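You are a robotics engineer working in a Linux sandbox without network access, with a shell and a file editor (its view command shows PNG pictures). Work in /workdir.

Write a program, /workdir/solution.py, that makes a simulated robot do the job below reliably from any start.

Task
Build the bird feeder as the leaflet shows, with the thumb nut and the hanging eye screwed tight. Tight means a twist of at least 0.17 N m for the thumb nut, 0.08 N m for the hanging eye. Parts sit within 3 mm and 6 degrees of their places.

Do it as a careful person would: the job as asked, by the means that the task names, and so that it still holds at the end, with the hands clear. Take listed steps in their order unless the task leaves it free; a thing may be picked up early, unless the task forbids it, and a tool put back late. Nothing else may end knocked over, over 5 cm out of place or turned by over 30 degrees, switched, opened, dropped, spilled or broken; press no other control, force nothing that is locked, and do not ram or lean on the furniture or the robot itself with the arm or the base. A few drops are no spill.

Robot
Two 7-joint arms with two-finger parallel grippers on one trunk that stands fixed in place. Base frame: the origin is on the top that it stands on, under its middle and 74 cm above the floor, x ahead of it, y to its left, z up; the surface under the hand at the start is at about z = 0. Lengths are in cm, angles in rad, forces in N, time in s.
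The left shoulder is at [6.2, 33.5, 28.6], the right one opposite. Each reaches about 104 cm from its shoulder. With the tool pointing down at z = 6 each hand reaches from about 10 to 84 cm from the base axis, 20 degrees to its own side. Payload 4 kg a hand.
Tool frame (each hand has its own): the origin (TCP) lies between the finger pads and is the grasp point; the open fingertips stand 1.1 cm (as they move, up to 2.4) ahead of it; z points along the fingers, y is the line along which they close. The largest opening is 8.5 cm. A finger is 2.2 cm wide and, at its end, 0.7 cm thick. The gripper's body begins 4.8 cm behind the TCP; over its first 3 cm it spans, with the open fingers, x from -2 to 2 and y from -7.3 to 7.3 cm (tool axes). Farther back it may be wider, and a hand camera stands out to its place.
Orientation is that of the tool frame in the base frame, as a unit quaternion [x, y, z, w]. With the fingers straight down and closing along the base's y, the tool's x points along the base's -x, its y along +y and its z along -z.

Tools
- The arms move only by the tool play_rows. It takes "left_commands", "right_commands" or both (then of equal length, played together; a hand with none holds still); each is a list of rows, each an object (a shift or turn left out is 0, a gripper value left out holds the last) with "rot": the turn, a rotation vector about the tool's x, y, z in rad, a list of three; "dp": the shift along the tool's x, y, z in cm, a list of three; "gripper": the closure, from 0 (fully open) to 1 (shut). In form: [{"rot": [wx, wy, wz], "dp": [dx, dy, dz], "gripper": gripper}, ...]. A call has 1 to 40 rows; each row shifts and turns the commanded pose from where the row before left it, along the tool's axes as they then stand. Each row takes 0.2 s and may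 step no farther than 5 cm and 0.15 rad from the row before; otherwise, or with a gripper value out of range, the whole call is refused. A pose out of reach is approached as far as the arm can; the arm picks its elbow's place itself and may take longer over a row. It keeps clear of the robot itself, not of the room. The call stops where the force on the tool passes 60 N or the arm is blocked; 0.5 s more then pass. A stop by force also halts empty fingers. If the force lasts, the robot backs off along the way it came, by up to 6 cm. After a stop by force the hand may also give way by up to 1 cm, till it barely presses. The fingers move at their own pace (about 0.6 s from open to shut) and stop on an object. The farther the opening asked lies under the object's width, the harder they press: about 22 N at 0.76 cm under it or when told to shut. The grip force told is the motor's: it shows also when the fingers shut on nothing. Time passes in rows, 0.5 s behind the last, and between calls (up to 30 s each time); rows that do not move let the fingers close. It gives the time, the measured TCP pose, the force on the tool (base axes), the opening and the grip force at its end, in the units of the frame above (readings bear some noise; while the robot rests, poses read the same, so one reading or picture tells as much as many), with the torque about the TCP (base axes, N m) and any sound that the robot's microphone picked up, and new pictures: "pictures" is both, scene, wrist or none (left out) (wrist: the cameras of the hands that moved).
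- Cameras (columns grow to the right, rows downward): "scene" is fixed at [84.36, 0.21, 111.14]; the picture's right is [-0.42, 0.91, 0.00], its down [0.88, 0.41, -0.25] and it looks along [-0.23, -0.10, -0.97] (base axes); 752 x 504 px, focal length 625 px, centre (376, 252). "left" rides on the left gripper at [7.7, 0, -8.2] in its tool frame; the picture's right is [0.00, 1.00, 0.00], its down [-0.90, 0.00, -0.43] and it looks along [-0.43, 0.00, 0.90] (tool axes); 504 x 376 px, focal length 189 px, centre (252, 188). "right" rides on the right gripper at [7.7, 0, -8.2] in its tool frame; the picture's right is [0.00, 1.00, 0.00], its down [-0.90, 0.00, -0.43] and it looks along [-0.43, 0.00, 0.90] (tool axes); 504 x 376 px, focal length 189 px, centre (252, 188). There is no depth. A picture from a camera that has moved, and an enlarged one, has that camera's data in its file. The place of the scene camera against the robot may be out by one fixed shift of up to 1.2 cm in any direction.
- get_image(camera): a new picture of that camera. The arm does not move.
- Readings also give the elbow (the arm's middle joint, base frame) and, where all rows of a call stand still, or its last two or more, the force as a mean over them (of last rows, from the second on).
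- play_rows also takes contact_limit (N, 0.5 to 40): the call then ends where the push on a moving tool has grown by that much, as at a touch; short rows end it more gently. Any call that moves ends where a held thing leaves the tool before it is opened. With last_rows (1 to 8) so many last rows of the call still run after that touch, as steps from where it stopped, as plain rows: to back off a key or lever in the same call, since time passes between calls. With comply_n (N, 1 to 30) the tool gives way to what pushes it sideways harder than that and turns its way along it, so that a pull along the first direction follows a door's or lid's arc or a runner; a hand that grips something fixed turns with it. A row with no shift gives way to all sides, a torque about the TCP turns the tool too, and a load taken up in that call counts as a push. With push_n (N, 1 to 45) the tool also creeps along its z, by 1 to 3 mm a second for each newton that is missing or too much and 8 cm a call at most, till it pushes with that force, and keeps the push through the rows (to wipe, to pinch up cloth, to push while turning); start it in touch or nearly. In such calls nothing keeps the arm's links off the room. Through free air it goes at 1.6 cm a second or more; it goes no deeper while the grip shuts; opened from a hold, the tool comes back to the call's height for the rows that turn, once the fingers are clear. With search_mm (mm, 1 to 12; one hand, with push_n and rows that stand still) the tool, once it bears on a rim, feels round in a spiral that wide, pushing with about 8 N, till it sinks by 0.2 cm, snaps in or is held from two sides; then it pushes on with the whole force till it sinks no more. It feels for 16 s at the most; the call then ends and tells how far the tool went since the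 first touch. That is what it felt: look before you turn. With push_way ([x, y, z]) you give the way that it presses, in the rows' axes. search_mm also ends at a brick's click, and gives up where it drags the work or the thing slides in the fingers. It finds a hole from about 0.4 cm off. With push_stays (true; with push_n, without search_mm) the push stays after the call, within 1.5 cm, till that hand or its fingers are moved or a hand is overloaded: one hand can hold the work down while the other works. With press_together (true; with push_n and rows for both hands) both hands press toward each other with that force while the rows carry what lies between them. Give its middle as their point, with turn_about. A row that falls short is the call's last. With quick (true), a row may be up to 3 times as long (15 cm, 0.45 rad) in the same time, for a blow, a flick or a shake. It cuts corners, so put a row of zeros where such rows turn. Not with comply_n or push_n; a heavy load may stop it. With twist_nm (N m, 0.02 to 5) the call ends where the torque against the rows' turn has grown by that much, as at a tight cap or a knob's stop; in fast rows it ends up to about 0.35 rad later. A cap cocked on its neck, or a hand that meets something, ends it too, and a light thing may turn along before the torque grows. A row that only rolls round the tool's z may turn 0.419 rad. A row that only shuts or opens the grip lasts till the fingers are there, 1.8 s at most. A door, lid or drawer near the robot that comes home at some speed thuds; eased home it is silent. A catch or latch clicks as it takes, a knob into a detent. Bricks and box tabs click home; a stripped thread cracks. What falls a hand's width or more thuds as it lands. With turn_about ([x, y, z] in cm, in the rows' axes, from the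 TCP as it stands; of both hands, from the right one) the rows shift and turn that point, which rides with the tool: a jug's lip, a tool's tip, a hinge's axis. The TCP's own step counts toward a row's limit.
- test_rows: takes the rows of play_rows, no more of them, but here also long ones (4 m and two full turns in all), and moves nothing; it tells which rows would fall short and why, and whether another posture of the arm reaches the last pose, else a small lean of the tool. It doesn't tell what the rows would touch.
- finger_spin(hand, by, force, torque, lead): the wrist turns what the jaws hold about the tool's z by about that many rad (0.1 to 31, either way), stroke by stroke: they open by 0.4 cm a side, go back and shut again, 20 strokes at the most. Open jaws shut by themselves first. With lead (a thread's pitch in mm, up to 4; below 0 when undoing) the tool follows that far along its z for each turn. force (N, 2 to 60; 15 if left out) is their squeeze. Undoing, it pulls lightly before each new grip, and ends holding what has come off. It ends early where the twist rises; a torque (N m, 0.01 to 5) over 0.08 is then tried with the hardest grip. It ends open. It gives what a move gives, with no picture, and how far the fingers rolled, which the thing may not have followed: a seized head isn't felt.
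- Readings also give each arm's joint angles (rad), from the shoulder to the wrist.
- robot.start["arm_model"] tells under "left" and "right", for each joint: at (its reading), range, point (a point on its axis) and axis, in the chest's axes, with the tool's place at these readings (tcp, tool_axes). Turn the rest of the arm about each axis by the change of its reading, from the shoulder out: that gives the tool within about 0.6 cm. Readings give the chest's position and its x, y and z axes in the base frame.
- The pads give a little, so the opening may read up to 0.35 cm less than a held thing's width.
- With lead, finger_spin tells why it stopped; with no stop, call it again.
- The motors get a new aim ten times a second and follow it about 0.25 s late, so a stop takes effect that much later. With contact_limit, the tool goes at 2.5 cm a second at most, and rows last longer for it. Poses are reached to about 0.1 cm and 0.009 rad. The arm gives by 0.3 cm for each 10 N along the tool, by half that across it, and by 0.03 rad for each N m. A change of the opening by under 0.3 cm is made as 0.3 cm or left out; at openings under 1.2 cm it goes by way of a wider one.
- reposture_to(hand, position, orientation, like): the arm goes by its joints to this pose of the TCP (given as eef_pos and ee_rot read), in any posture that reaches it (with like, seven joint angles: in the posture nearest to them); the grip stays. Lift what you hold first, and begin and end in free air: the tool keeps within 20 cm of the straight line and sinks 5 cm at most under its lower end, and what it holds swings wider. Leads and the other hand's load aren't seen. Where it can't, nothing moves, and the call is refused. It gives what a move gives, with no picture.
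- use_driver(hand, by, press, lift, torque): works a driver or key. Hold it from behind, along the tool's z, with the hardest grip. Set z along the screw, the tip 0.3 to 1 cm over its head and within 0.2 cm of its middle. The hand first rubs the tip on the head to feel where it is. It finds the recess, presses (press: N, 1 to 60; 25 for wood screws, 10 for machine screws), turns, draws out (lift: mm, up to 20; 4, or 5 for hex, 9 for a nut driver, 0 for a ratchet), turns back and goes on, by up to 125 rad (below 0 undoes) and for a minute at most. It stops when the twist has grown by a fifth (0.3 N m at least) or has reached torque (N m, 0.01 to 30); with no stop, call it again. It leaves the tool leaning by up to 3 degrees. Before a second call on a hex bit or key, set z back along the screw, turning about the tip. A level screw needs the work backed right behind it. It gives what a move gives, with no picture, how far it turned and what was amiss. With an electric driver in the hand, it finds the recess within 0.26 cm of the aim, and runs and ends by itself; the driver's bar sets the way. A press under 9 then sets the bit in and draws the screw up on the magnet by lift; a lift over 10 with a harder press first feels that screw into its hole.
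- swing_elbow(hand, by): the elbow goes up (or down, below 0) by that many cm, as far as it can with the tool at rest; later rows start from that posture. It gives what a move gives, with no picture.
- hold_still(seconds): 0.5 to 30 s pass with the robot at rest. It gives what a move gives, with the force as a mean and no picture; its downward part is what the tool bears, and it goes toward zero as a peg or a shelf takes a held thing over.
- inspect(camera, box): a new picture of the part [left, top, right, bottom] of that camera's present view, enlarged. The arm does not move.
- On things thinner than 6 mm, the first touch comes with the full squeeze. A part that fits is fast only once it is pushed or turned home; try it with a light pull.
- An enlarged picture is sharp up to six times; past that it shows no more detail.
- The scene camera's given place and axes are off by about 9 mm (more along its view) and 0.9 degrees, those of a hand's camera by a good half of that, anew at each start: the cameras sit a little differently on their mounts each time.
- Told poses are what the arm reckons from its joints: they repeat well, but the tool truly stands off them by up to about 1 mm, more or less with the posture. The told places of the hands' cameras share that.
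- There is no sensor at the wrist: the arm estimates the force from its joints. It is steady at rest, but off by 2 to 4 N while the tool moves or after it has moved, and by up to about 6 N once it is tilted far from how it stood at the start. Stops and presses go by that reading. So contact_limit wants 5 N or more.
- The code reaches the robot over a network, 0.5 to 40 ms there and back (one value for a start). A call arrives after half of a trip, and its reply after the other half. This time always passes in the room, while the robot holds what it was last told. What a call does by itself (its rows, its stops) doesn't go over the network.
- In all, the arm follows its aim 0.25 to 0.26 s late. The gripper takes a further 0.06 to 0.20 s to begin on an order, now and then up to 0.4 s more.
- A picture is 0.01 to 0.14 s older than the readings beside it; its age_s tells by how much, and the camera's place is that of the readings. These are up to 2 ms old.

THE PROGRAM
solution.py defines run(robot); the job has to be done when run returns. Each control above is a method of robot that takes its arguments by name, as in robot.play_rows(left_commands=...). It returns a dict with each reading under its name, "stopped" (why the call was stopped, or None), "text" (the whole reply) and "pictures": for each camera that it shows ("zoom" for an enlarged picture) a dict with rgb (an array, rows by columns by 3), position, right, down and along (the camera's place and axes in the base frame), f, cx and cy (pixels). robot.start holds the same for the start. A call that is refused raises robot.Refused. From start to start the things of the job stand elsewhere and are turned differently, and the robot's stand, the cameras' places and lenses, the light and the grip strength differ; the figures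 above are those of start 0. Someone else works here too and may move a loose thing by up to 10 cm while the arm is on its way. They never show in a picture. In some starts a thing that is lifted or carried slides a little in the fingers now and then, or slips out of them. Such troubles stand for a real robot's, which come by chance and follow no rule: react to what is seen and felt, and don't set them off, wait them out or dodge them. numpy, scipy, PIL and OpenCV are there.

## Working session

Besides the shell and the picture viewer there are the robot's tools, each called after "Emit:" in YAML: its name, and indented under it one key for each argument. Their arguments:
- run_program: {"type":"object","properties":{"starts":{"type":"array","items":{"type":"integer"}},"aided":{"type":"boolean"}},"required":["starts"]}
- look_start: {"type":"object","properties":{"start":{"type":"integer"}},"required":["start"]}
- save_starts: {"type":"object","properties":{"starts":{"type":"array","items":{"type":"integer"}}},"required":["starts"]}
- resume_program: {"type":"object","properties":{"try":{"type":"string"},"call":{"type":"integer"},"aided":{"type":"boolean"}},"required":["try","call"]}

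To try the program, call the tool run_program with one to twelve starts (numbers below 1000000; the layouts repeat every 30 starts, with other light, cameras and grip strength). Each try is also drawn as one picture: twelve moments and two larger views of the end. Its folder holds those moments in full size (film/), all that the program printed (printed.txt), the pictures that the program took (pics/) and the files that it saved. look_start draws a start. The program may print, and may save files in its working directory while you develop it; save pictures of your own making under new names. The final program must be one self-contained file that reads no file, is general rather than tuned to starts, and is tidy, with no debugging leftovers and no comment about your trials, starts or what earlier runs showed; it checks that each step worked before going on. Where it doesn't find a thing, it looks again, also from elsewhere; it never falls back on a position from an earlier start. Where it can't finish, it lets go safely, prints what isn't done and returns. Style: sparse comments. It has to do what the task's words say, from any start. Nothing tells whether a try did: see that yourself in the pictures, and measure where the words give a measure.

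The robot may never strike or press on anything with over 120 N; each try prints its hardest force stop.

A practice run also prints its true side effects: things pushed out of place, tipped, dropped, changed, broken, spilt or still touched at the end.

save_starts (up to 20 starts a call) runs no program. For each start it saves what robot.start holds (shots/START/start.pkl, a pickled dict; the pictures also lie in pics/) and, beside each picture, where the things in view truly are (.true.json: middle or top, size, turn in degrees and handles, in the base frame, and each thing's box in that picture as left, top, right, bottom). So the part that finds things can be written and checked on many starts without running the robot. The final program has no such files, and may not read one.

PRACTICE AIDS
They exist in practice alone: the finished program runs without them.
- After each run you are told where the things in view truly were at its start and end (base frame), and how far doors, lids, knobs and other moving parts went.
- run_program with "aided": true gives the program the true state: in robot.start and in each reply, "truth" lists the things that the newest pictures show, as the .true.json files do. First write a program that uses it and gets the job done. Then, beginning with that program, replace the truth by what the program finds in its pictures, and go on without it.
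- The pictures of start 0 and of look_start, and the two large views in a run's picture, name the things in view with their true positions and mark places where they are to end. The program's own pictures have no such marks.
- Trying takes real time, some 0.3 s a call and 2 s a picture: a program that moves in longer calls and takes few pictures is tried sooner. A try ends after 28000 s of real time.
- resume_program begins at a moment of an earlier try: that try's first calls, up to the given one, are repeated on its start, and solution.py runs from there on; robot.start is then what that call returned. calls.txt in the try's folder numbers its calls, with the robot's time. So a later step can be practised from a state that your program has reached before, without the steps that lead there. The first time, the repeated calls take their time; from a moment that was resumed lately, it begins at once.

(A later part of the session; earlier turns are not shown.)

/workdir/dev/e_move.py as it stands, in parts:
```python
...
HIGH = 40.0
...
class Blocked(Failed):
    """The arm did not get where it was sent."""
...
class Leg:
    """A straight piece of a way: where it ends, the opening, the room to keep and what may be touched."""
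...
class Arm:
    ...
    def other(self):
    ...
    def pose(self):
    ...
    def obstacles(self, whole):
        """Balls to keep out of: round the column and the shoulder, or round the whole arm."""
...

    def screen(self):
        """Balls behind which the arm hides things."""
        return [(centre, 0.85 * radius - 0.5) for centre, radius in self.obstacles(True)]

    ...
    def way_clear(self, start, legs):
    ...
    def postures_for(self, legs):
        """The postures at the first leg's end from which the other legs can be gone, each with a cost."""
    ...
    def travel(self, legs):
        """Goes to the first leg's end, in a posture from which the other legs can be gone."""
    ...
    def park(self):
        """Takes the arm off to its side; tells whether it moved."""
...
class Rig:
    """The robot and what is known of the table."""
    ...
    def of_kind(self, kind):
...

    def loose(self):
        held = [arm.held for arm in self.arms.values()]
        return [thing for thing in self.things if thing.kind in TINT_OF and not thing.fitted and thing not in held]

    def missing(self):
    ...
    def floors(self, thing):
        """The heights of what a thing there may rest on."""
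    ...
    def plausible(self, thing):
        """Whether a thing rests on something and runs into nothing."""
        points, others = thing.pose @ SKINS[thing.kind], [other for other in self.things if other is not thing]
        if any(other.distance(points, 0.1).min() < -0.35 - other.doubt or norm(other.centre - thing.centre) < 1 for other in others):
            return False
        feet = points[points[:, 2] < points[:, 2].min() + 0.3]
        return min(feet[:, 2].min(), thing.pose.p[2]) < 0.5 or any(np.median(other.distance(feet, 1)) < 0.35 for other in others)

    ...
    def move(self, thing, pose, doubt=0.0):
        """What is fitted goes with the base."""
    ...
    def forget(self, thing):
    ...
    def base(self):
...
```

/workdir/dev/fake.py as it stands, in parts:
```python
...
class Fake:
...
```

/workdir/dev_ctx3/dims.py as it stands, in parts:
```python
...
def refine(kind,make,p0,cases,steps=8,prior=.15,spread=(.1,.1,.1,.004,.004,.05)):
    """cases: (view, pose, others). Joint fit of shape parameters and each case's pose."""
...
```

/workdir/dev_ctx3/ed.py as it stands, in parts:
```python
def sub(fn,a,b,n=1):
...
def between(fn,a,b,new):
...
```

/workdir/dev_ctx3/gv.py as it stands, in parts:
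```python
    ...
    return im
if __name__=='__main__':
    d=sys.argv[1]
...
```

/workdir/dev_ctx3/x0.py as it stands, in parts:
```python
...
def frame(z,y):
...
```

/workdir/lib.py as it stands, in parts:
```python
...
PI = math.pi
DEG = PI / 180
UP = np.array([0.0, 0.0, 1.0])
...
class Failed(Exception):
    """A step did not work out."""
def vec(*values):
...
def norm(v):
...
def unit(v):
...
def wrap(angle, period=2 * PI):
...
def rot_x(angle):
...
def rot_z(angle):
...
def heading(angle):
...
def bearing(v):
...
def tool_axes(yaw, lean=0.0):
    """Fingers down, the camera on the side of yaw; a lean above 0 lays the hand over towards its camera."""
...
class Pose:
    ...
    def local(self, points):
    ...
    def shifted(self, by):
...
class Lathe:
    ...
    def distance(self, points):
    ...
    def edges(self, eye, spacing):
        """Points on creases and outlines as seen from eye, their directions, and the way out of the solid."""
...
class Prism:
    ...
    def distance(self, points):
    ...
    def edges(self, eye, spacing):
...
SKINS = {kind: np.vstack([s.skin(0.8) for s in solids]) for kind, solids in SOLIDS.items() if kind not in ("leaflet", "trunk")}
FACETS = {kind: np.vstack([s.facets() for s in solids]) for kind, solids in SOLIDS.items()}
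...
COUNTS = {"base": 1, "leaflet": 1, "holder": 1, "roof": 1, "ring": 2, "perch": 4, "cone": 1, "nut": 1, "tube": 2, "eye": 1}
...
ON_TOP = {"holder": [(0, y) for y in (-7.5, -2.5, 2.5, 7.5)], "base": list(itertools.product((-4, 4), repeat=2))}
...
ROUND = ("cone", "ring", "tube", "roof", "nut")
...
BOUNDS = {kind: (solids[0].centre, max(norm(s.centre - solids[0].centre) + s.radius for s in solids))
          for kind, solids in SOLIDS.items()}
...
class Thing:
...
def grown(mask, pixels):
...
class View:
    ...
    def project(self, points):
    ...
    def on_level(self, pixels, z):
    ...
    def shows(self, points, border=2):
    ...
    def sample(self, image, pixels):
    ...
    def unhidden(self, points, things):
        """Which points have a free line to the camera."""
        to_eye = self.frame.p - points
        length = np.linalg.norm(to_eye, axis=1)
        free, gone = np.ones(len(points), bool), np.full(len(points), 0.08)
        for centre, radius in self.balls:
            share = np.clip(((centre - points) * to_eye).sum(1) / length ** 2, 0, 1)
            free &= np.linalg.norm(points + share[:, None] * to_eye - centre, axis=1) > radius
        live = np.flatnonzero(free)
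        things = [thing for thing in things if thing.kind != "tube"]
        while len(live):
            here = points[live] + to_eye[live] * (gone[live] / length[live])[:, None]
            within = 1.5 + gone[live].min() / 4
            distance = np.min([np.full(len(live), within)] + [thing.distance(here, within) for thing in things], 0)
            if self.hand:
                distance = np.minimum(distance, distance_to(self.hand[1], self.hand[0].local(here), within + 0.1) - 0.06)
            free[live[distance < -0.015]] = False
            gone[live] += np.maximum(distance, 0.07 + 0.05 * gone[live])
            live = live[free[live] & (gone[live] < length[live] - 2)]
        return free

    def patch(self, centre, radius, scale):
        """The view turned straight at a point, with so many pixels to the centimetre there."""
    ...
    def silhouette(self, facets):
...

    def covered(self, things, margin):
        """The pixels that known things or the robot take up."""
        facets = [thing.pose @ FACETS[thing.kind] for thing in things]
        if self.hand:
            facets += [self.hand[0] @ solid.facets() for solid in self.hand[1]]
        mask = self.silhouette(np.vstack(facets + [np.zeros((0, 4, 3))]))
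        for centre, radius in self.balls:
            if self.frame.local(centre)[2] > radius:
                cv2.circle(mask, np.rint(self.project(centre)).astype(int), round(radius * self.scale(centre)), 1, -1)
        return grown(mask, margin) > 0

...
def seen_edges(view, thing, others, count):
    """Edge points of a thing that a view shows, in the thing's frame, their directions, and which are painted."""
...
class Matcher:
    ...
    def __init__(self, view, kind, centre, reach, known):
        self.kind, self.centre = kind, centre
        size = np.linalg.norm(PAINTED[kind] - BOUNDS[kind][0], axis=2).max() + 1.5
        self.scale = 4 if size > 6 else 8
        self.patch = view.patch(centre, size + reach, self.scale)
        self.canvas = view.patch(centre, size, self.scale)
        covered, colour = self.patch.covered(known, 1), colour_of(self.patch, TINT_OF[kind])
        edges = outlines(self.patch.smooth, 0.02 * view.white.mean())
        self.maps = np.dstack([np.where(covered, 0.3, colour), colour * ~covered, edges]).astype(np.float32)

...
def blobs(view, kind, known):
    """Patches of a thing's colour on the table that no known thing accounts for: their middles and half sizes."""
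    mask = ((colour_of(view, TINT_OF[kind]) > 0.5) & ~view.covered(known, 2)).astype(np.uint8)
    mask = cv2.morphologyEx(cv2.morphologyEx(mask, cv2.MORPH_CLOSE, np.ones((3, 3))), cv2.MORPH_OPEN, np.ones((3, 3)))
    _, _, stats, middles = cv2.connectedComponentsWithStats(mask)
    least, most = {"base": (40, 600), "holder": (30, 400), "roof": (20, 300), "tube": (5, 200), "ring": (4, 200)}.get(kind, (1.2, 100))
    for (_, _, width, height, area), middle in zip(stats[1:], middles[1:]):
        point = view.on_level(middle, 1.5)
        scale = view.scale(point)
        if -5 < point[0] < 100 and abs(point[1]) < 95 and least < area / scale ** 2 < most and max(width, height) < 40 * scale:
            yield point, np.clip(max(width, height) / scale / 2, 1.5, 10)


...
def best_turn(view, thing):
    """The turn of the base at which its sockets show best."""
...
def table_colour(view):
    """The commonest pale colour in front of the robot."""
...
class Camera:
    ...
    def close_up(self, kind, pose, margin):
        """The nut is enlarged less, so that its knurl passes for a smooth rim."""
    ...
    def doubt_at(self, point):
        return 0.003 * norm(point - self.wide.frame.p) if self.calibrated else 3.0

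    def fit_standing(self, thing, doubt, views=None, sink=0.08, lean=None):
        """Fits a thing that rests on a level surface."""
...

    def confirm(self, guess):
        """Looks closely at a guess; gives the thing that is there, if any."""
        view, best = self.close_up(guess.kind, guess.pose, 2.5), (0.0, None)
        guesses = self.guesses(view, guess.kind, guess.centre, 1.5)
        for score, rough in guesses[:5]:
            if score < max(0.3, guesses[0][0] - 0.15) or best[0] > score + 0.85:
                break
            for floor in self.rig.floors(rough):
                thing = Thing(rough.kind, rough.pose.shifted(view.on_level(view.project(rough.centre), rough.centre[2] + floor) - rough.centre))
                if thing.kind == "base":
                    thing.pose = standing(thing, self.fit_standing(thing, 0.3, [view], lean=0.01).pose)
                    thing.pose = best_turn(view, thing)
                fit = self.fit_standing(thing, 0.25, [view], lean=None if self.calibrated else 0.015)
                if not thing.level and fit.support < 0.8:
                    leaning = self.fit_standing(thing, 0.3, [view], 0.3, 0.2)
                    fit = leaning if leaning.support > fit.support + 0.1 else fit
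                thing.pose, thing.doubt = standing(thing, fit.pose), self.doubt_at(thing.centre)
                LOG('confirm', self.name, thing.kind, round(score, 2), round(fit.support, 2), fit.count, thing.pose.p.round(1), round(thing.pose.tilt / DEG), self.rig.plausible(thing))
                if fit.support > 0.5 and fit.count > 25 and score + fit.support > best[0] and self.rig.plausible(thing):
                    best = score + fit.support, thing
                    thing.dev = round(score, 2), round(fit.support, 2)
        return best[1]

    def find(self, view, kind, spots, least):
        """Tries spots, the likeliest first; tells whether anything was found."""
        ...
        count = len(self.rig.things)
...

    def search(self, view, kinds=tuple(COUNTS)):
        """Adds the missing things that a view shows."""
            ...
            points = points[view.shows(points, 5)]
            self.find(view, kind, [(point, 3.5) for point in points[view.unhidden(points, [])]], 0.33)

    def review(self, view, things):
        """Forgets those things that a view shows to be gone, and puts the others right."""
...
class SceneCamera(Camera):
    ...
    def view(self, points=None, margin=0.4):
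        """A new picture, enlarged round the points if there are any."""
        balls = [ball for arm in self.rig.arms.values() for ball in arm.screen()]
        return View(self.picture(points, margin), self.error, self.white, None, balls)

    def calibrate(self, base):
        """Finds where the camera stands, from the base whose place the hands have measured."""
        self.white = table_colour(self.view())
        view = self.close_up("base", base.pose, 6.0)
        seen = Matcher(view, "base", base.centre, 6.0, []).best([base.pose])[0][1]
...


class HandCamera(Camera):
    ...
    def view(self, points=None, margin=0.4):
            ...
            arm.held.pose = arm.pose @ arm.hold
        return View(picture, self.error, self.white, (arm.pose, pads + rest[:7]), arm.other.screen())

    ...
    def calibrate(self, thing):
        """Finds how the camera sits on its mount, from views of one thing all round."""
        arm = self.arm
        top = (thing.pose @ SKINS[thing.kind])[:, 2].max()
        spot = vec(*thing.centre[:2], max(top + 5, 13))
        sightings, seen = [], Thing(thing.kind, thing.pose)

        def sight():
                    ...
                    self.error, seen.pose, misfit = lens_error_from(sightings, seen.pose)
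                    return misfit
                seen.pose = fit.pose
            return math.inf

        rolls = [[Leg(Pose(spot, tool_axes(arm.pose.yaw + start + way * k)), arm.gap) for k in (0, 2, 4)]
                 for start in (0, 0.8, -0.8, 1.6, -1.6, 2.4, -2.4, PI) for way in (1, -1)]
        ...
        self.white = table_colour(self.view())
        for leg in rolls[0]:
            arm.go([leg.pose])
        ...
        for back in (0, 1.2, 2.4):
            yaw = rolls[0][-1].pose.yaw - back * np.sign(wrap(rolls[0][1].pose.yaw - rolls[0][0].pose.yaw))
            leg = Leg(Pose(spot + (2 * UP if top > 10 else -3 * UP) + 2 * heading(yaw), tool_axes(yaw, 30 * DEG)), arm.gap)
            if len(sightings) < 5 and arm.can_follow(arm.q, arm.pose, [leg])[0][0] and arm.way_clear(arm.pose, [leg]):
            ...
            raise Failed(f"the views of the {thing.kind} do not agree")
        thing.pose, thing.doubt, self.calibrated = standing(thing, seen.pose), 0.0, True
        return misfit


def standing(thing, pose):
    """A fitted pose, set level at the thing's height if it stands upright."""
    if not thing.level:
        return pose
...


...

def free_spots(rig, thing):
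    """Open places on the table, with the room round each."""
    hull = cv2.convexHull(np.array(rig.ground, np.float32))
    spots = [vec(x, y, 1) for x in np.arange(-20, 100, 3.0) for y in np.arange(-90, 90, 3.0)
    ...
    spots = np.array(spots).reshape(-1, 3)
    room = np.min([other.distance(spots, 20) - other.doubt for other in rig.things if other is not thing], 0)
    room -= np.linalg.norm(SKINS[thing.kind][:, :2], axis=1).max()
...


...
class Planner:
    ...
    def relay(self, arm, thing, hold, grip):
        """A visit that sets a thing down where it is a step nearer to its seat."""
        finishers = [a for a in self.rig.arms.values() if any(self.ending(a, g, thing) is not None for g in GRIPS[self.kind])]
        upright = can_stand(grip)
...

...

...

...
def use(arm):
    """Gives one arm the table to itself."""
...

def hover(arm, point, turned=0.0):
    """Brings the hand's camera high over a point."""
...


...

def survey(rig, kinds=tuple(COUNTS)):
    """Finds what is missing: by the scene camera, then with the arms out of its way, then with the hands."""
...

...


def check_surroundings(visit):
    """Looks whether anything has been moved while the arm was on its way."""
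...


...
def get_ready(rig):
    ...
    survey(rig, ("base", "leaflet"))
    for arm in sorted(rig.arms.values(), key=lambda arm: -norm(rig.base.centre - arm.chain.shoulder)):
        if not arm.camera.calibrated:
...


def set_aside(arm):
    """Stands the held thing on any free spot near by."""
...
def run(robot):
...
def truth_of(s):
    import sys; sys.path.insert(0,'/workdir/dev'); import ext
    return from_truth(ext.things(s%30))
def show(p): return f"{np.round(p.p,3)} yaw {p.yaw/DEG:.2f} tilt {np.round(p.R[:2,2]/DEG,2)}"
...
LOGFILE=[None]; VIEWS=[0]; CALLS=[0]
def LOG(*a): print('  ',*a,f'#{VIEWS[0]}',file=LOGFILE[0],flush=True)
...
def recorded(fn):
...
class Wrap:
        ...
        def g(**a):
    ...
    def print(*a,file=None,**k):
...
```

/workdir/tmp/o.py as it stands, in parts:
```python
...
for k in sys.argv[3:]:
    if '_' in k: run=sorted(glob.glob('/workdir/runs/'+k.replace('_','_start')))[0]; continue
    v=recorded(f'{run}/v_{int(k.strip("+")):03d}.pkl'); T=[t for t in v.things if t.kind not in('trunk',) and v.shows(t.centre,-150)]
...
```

View /workdir/tmp/a.jpg

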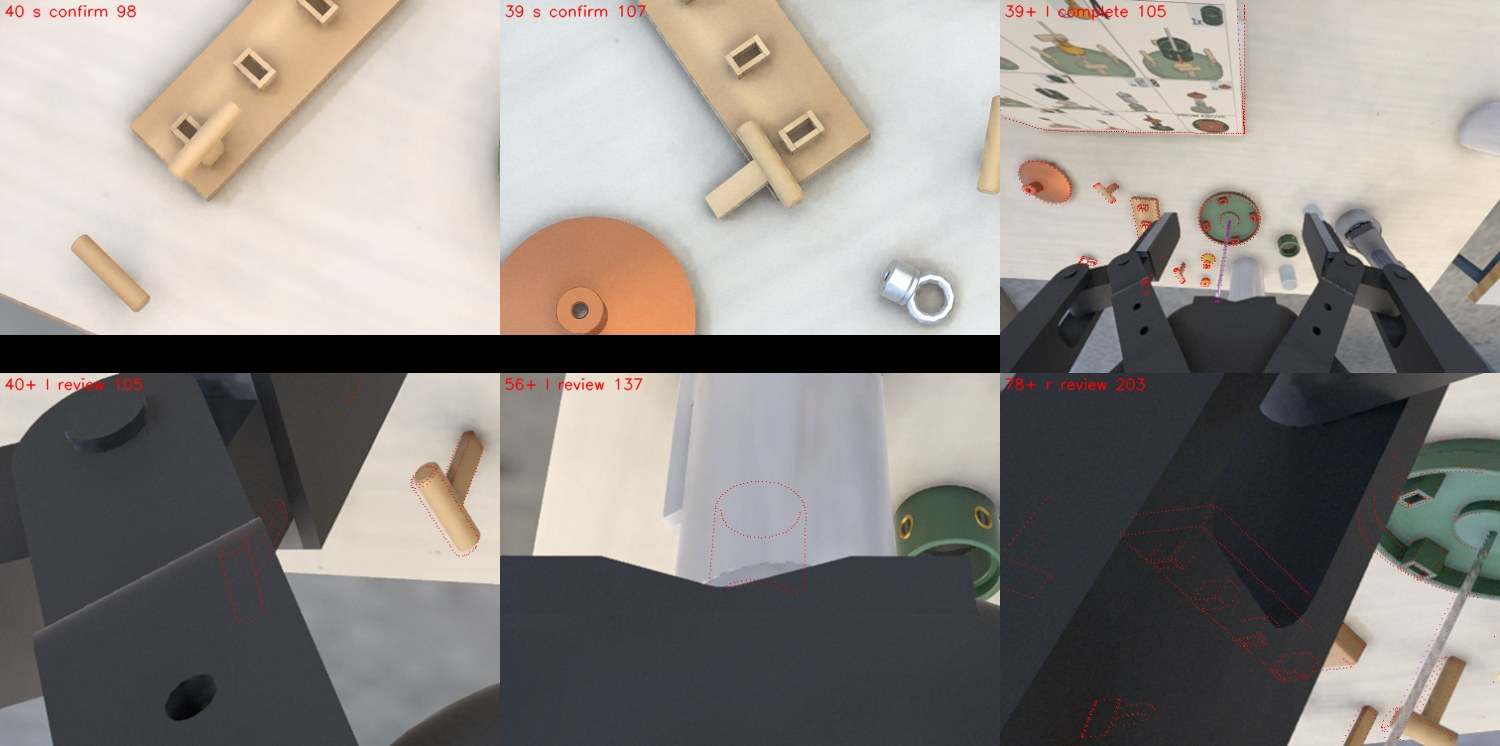

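```bash
cd /workdir/dev; python3 - <<'E'
from ed import *
sub('f_see.py','''        live = np.flatnonzero(free)
''','''        if self.hand and length.max(initial=0) > 18:
            free &= (length < 18) | (self.sample(self.hand_mask, self.project(points)[None])[0] == 0)
        live = np.flatnonzero(free)
''')
sub('f_see.py','''    def covered(self, things, margin):
        """The pixels that known things or the robot take up."""
        facets = [thing.pose @ FACETS[thing.kind] for thing in things]
        if self.hand:
            facets += [self.hand[0] @ solid.facets() for solid in self.hand[1]]
        mask = self.silhouette(np.vstack(facets + [np.zeros((0, 4, 3))]))
''','''    @functools.cached_property
    def hand_mask(self):
        facets = np.vstack([self.hand[0] @ solid.facets() for solid in self.hand[1]])
        return grown(self.silhouette(facets), min(math.ceil(0.012 * self.f), 15))

    def covered(self, things, margin):
        """The pixels that known things or the robot take up."""
        mask = self.silhouette(np.vstack([thing.pose @ FACETS[thing.kind] for thing in things] + [np.zeros((0, 4, 3))]))
        if self.hand:
            mask |= self.hand_mask
''')
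sub('g_look.py','''(arm.pose, pads + rest[:7]), arm.other.screen())''','''(arm.pose, pads + rest[:7]), arm.screen(False) + arm.other.screen(True))''')
sub('g_look.py','''for ball in arm.screen()]''','''for ball in arm.screen(True)]''')
sub('e_move.py','''    def screen(self):''','''    def screen(self, whole):''')
sub('e_move.py','''        return [(centre, 0.85 * radius - 0.5) for centre, radius in self.obstacles(True)]''','''        return [(centre, 0.7 * radius + 1.2) for centre, radius in self.obstacles(whole)]''')
sub('f_spot.py','''        self.maps = np.dstack''','''        for thing in known:
            if thing.kind in ON_TOP and thing.distance(centre[None], size + reach)[0] < size + reach:
                lines = np.zeros(covered.shape, np.uint8)
                x, y = np.rint(self.patch.project(thing.pose @ seen_edges(self.patch, thing, [], 1000)[0])).astype(int).T
                lines[y, x] = 1
                edges[grown(lines, 2) > 0] = 0
        self.maps = np.dstack''')
sub('f_spot.py','''if -5 < point[0] < 100 and''','''if -25 < point[0] < 100 and''')
sub('e_move.py','''        feet = points[points[:, 2] < points[:, 2].min() + 0.3]
        return min(feet[:, 2].min(), thing.pose.p[2]) < 0.5 or any(np.median(other.distance(feet, 1)) < 0.35 for other in others)''','''        lowest = min(points[:, 2].min(), thing.pose.p[2])
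        feet = points[points[:, 2] < points[:, 2].min() + 0.3]
        return abs(lowest) < 0.45 or (lowest > 0 and any(np.median(other.distance(feet, 1)) < 0.35 for other in others))''')
between('g_look.py','    def confirm(self','    def find(self','''    def refine(self, view, thing):
        """Puts a guessed pose right; tells how well the thing's edges show."""
        loose = {} if self.calibrated else {"sink": 1.0, "lean": 0.015}
        centre = thing.centre
        if thing.kind == "base":
            thing.pose = self.fit_standing(thing, 0.3, [view], **loose).pose
            thing.pose = best_turn(view, thing)
        fit = self.fit_standing(thing, 0.25, [view], **loose)
        if not thing.level and fit.support < 0.8:
            leaning = self.fit_standing(thing, 0.3, [view], 0.3, 0.2)
            fit = leaning if leaning.support > fit.support + 0.1 else fit
        if thing.level:
            middle = fit.pose @ BOUNDS[thing.kind][0]
            fit.pose = fit.pose.shifted(view.on_level(view.project(middle), centre[2]) - middle)
            up = rot_x(PI * (thing.pose.tilt > 1))
            R = rot_z(0 if thing.kind in ROUND else fit.pose.yaw) @ up
            fit.pose = Pose(fit.pose @ BOUNDS[thing.kind][0] - R @ BOUNDS[thing.kind][0], R)
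        thing.pose, thing.doubt = fit.pose, self.doubt_at(thing.centre)
        return fit.support * (fit.count > 40)

    def confirm(self, guess):
        """Looks closely at a guess; gives the thing that is there, if any."""
        view, best = self.close_up(guess.kind, guess.pose, 2.5), (1.15, None)
        guesses = self.guesses(view, guess.kind, guess.centre, 1.5)
        for score, rough in guesses[:5]:
            if score < max(0.3, guesses[0][0] - 0.15) or best[0] > score + 0.88:
                break
            for floor in self.rig.floors(rough):
                there = view.on_level(view.project(rough.centre), rough.centre[2] + floor)
                thing = Thing(rough.kind, rough.pose.shifted(there - rough.centre))
                support = self.refine(view, thing)
                LOG('confirm', self.name, thing.kind, round(score, 2), round(support, 2), thing.pose.p.round(1), round(thing.pose.tilt / DEG), self.rig.plausible(thing))
                if support < 0.4:
                    break
                merit, thing = (score + support, thing) if self.rig.plausible(thing) else (score + support - 0.15, None)
                if support > 0.6 and merit > best[0]:
                    best = merit, thing
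        return best[1]

''')
sub('g_look.py','''[(point, 3.5) for point in points[view.unhidden(points, [])]], 0.33)''','''[(point, 3.5) for point in points[view.unhidden(points, [])]], 0.27)''')
sub('g_look.py','''if self.calibrated else 3.0''','''if self.calibrated else 0.025 * norm(point - self.wide.frame.p)''')
between('g_look.py','''        top = (thing.pose @ SKINS''','''        sightings, seen =''','''        top = max((thing.pose @ SKINS[thing.kind])[:, 2].max(), 8)
''')
between('g_look.py','''        rolls = [[Leg''','''        self.white = table_colour(self.view())
        for leg in rolls''','''        inward = unit((arm.chain.shoulder - thing.centre) * vec(1, 1, 0))
        spots = [vec(*thing.centre[:2], top + rise) + nearer * inward for rise, nearer in ((5, 0), (10, 0), (10, 6))]
        rolls = ([Leg(Pose(spot, tool_axes(arm.pose.yaw + start + way * k)), arm.gap) for k in (0, 2, 4)]
                 for spot in spots for start in (0, 0.8, -0.8, 1.6, -1.6, 2.4, -2.4, PI) for way in (1, -1))
        roll = next((legs for legs in rolls if len(arm.postures_for(legs)[0]) and arm.way_clear(legs[0].pose, legs)), None)
        if not roll:
            raise Blocked(f"the {arm.name} hand cannot look down on the {thing.kind}")
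        arm.travel(roll)
''')
sub('g_look.py','for leg in rolls[0]:','for leg in roll:')
sub('g_look.py','''rolls[0][-1].pose.yaw - back * np.sign(wrap(rolls[0][1].pose.yaw - rolls[0][0].pose.yaw))''','''roll[2].pose.yaw - back * np.sign(wrap(roll[1].pose.yaw - roll[0].pose.yaw))''')
sub('g_look.py','Leg(Pose(spot + (2 * UP','Leg(Pose(roll[0].pose.p + (2 * UP')
sub('g_look.py','''        thing.pose, thing.doubt, self.calibrated = standing(thing, seen.pose), 0.0, True
''','''        self.rig.move(thing, standing(thing, seen.pose))
        self.calibrated = True
        LOG('cal', self.name, thing.kind, len(sightings), round(misfit, 2), np.round(self.error.p, 2), show(thing.pose), self.rig.state['time'])
''')
sub('g_look.py','''        return misfit


def standing''','''

def standing''')
between('k_work.py','def hover','def check_surroundings','''def hover(arm, point, turned):
    """Brings the hand's camera high over a point, or as near as the arm gets."""
    use(arm)
    out = (point - arm.chain.shoulder) * vec(1, 1, 0)
    for (least, most, height), more in itertools.product(((0, 70, HIGH - 8), (28, 55, HIGH)), (0, 0.8, -0.8, 1.6, -1.6, PI)):
        yaw = bearing(out) + turned + more
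        place = vec(*arm.chain.shoulder[:2], height) + np.clip(norm(out), least, most) * unit(out) - 5 * heading(yaw)
        with contextlib.suppress(Blocked):
            arm.travel([Leg(Pose(place, tool_axes(yaw)), arm.gap, 2.5, arm.load)])
            return True
    return False


def table_points(rig, margin, step):
    """A grid over the part of the table where things have been seen."""
    hull = cv2.convexHull(np.array(rig.ground or [(25, -40), (25, 40), (65, 40), (65, -40)], np.float32))
    grid = itertools.product(np.arange(-30, 100, step), np.arange(-90, 90, step))
    return np.array([(x, y, 1.5) for x, y in grid if cv2.pointPolygonTest(hull, (x, y), True) > -margin]).reshape(-1, 3)


def survey(rig, kinds=tuple(COUNTS)):
    """Finds what is missing: by the scene camera, then with the arms out of its way, then with the hands."""
    views = []

    def complete(camera):
        views.append(camera.view())
        camera.review(views[-1], rig.loose())
        camera.search(views[-1], kinds)
        return not set(kinds) & set(rig.missing())

    def lookouts():
        """Where things were last, then what no picture has shown, then all over the table."""
        for kind in set(kinds) & set(rig.missing()) & set(rig.lost):
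            yield from ((rig.lost[kind].p, turned) for turned in (0, 2.2))
        for turned in (0, PI):
            points = table_points(rig, 12 if len(rig.ground) > 5 else 40, 4.0)
            points = points[np.min([thing.distance(points, 2) for thing in rig.things], 0) > 1]
            for _ in range(6):
                for view in views:
                    points = points[~(view.shows(points, 12) & view.unhidden(points, rig.things) & (view.f > 3 * view.frame.local(points)[:, 2]))]
                if len(points):
                    near = np.linalg.norm(points[:, None] - points, axis=2) < 14
                    pull = near.sum(1) / (10 + np.min([np.linalg.norm(points - thing.centre, axis=1) for thing in rig.things], 0))
                    yield points[pull.argmax()], turned
                    points = points[~near[pull.argmax()]]
            views.clear()

    if complete(rig.scene) or (any([arm.park() for arm in rig.arms.values()]) and complete(rig.scene)):
        return
    for point, turned in lookouts():
        arms = sorted(rig.arms.values(), key=lambda arm: abs(norm((point - arm.chain.shoulder)[:2]) - 35) + 12 * (arm is not rig.active))
        if any(hover(arm, point, turned) for arm in arms) and complete(rig.active.camera):
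            return
    raise Failed("not found: " + ", ".join(kind for kind in rig.missing() if kind in kinds))


''')
between('m_main.py','''    for arm in sorted(rig.arms.values(), key=lambda arm: -norm''','def set_aside','''    for arm in sorted(rig.arms.values(), key=lambda arm: abs(norm((rig.base.centre - arm.chain.shoulder)[:2]) - 45)):
        for thing in rig.of_kind("base") + rig.of_kind("holder") + rig.of_kind("roof"):
            if not arm.camera.calibrated:
                with contextlib.suppress(Failed):
                    use(arm)
                    arm.camera.calibrate(thing)
        if arm.camera.calibrated and not rig.scene.calibrated:
            arm.park()
            rig.scene.calibrate(rig.base)
            rig.forget(rig.of_kind("leaflet")[0])
            rig.scene.search(rig.scene.view())
            if "leaflet" in rig.missing():
                survey(rig, ("leaflet",))
    if not rig.workers():
        raise Failed("neither hand gets a good look at the base")


''')
sub('e_move.py','''    def loose(self):''','''    def workers(self):
        return [arm for arm in self.arms.values() if arm.camera.calibrated]

    def loose(self):''')
sub('h_plan.py','for arm in self.rig.arms.values()','for arm in self.rig.workers()',0)
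sub('h_plan.py','for a in self.rig.arms.values()','for a in self.rig.workers()',0)
between('h_plan.py','''    hull = cv2.convexHull''','''    room = np.min''','''    spots = table_points(rig, -1.5, 3.0)
''')
s=open('k_work.py').read(); i=s.index('def table_points'); j=s.index('def survey'); f=s[i:j]; open('k_work.py','w').write(s[:i]+s[j:])
sub('h_plan.py','def free_spots',f+'def free_spots')
E
cd ..; bash dev/mk.sh dev/x1.py dev/x2.py dev/t_all.py; cat > tmp/re.py <<'E'
import sys,glob; sys.path[:0]=['/workdir','/workdir/dev']
from fake import *
import lib
lib.LOGFILE[0]=sys.stdout
def rig_at(run,k):
    d=glob.glob('/workdir/runs/'+run.replace('_','_start'))[0]; v=recorded(f'{d}/v_{k:03d}.pkl'); rig=Rig(Fake(int(run.split('_')[1])%30)); rig.things=v.things
    c=rig.scene if v.name=='scene' else rig.arms[v.name].camera; c.calibrated=True; c.wide.frame=v.frame; c.view=lambda *a,**k:v
    return rig,c,v
if __name__=='__main__':
  for run,k in(('025_13',40),('025_23',39)):
    rig,c,v=rig_at(run,k); T=[t for t in truth_of(int(run[4:])) if t.kind=='perch' and (t.pose.p[2]>.2)][0]; print(show(T.pose))
    h=rig.of_kind('holder')[0]; t0=time.time()
    print([(round(s,2),g.centre.round(1)) for s,g in [c.guesses(v,'perch',h.pose@vec(0,y,3),3.5)[0] for y in(-7.5,-2.5,2.5,7.5)]],time.time()-t0)
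    t=c.confirm(c.guesses(v,'perch',T.centre,3.5)[0][1]); print(t and show(t.pose))
    w=recorded(f'/workdir/runs/{run.replace("_","_start")}/v_025.pkl')
    print('wide',[(round(s,2),g.centre.round(1)) for s,g in [c.guesses(w,'perch',h.pose@vec(0,y,3),3.5)[0] for y in(-7.5,-2.5,2.5,7.5)]])
E
mv tmp/re.py tmp/rp.py; OMP_NUM_THREADS=1 python3 tmp/rp.py
```

```text
[ 68.7 -14.1   1.2] yaw -152.00 tilt [0. 0.]
[(0.34, array([ 66.9, -12.5,   4. ])), (0.3, array([ 62.6, -14.5,   4. ])), (0.32, array([ 59.1, -16.3,   4. ])), (0.24, array([ 56.3, -18.1,   4. ]))] 1.1872766017913818
   confirm scene perch 0.35 0.38 [ 67.7 -12.8   0. ] 0 True #0
   confirm scene perch 0.35 0.49 [ 67.7 -13.    0. ] 0 True #0
   confirm scene perch 0.35 0.42 [ 67.7 -12.7   1.2] 0 True #0
   confirm scene perch 0.35 0.43 [ 67.6 -12.5   2.2] 0 False #0
   confirm scene perch 0.3 0.32 [ 67.7 -14.8   0. ] 0 True #0
None
wide [(0.34, array([ 68.7, -14.5,   4. ])), (0.31, array([ 63. , -14.3,   4. ])), (0.32, array([ 58.4, -16.7,   4. ])), (0.31, array([ 56. , -17.8,   4. ]))]
[ 65.866 -15.629   0.338] yaw 50.00 tilt [ 40.7  -34.15]
[(0.5, array([ 66.2, -16.2,   0.6])), (0.34, array([ 60. , -15.7,   4. ])), (0.33, array([ 62. , -22.6,   4. ])), (0.18, array([ 57.4, -24.2,   4. ]))] 1.196448802947998
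   confirm scene perch 0.49 0.94 [ 68.9 -18.5  -0.9] 69 False #0
   confirm scene perch 0.49 0.93 [ 69.  -18.4   0.2] 66 True #0
   confirm scene perch 0.49 0.93 [ 69.2 -18.2   1.1] 65 False #0
[ 69.042 -18.374   0.175] yaw -130.02 tilt [-39.88  34.07]
wide [(0.41, array([ 66.1, -16.1,   0.6])), (0.39, array([ 57.5, -18.6,   4. ])), (0.4, array([ 56.5, -19.9,   4. ])), (0.37, array([ 54. , -23.3,   4. ]))]
```

```bash
cd /workdir; ls; ls dev tmp runs; wc -l dev/*.py; cat dev/mk.sh; cat dev/ed.py
```

```text
dev
dev_ctx3
lib.py
pics
runs
shots
solution.py
start0
tmp
dev:
a_base.py
b_kin.py
c_solid.py
d_parts.py
dims.py
e_move.py
ed.py
ext.py
f_see.py
f_spot.py
fake.py
g_look.py
gv.py
h_plan.py
k_work.py
m_main.py
mk.sh
sheet.py
t1.py
t2.py
t3.py
t4.py
t_all.py
t_survey.py
x0.py
x1.py
x2.py

runs:
002_start1
004_start1
005_start1
006_start1
007_start1
008_start1
009_start1
010_start1
011_start1
012_start1
013_start1
014_start1
015_start1
016_start1
017_start3
018_start3
019_start3
020_start3
021_start3
022_start3
023_start3
024_start3
025_start13
025_start15
025_start22
025_start23
025_start29
025_start9

tmp:
a.jpg
all.sh
b.jpg
c.jpg
col.pkl
col.py
col2.py
d1.py
det.py
det_0.jpg
det_1.jpg
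det_10.jpg
det_11.jpg
det_12.jpg
det_13.jpg
det_14.jpg
det_15.jpg
det_16.jpg
det_17.jpg
det_18.jpg
det_19.jpg
det_2.jpg
det_20.jpg
det_21.jpg
det_22.jpg
det_23.jpg
det_24.jpg
det_25.jpg
det_26.jpg
det_27.jpg
det_28.jpg
det_29.jpg
det_3.jpg
det_4.jpg
det_5.jpg
det_6.jpg
det_7.jpg
det_8.jpg
det_9.jpg
err1.pkl
err1r.pkl
ev.py
f1.py
f2.py
g.py
leaf.py
leaf2.py
m0.jpg
m12.jpg
m18.jpg
m24.jpg
m30.jpg
m6.jpg
mont.py
mv.py
o.py
p0.txt
p1.txt
plan.py
rp.py
s.py
s2.py
s6.pkl
sum.py
sum.txt
sum2.py
v.py
why.py
   121 dev/a_base.py
    85 dev/b_kin.py
   176 dev/c_solid.py
    91 dev/d_parts.py
    25 dev/dims.py
   403 dev/e_move.py
     4 dev/ed.py
    17 dev/ext.py
   256 dev/f_see.py
   149 dev/f_spot.py
    41 dev/fake.py
   279 dev/g_look.py
    18 dev/gv.py
   234 dev/h_plan.py
   314 dev/k_work.py
    89 dev/m_main.py
     9 dev/sheet.py
    48 dev/t1.py
     7 dev/t2.py
    18 dev/t3.py
     9 dev/t4.py
     1 dev/t_all.py
     6 dev/t_survey.py
    49 dev/x0.py
    25 dev/x1.py
    68 dev/x2.py
  2542 total
#!/bin/bash
cd /workdir; cat dev/[a-r]_*.py > lib.py; cat lib.py "$@" > solution.py; cat dev/x1.py dev/x2.py >> lib.py; python3 -c "import solution"
def sub(fn,a,b,n=1):
    fn='/workdir/dev/'+fn; s=open(fn).read(); assert a in s,(fn,a); open(fn,'w').write(s.replace(a,b) if n==0 else s.replace(a,b,n))
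def between(fn,a,b,new):
    fn='/workdir/dev/'+fn; s=open(fn).read(); i=s.index(a); j=s.index(b,i) if b else len(s); open(fn,'w').write(s[:i]+new+s[j:])
```

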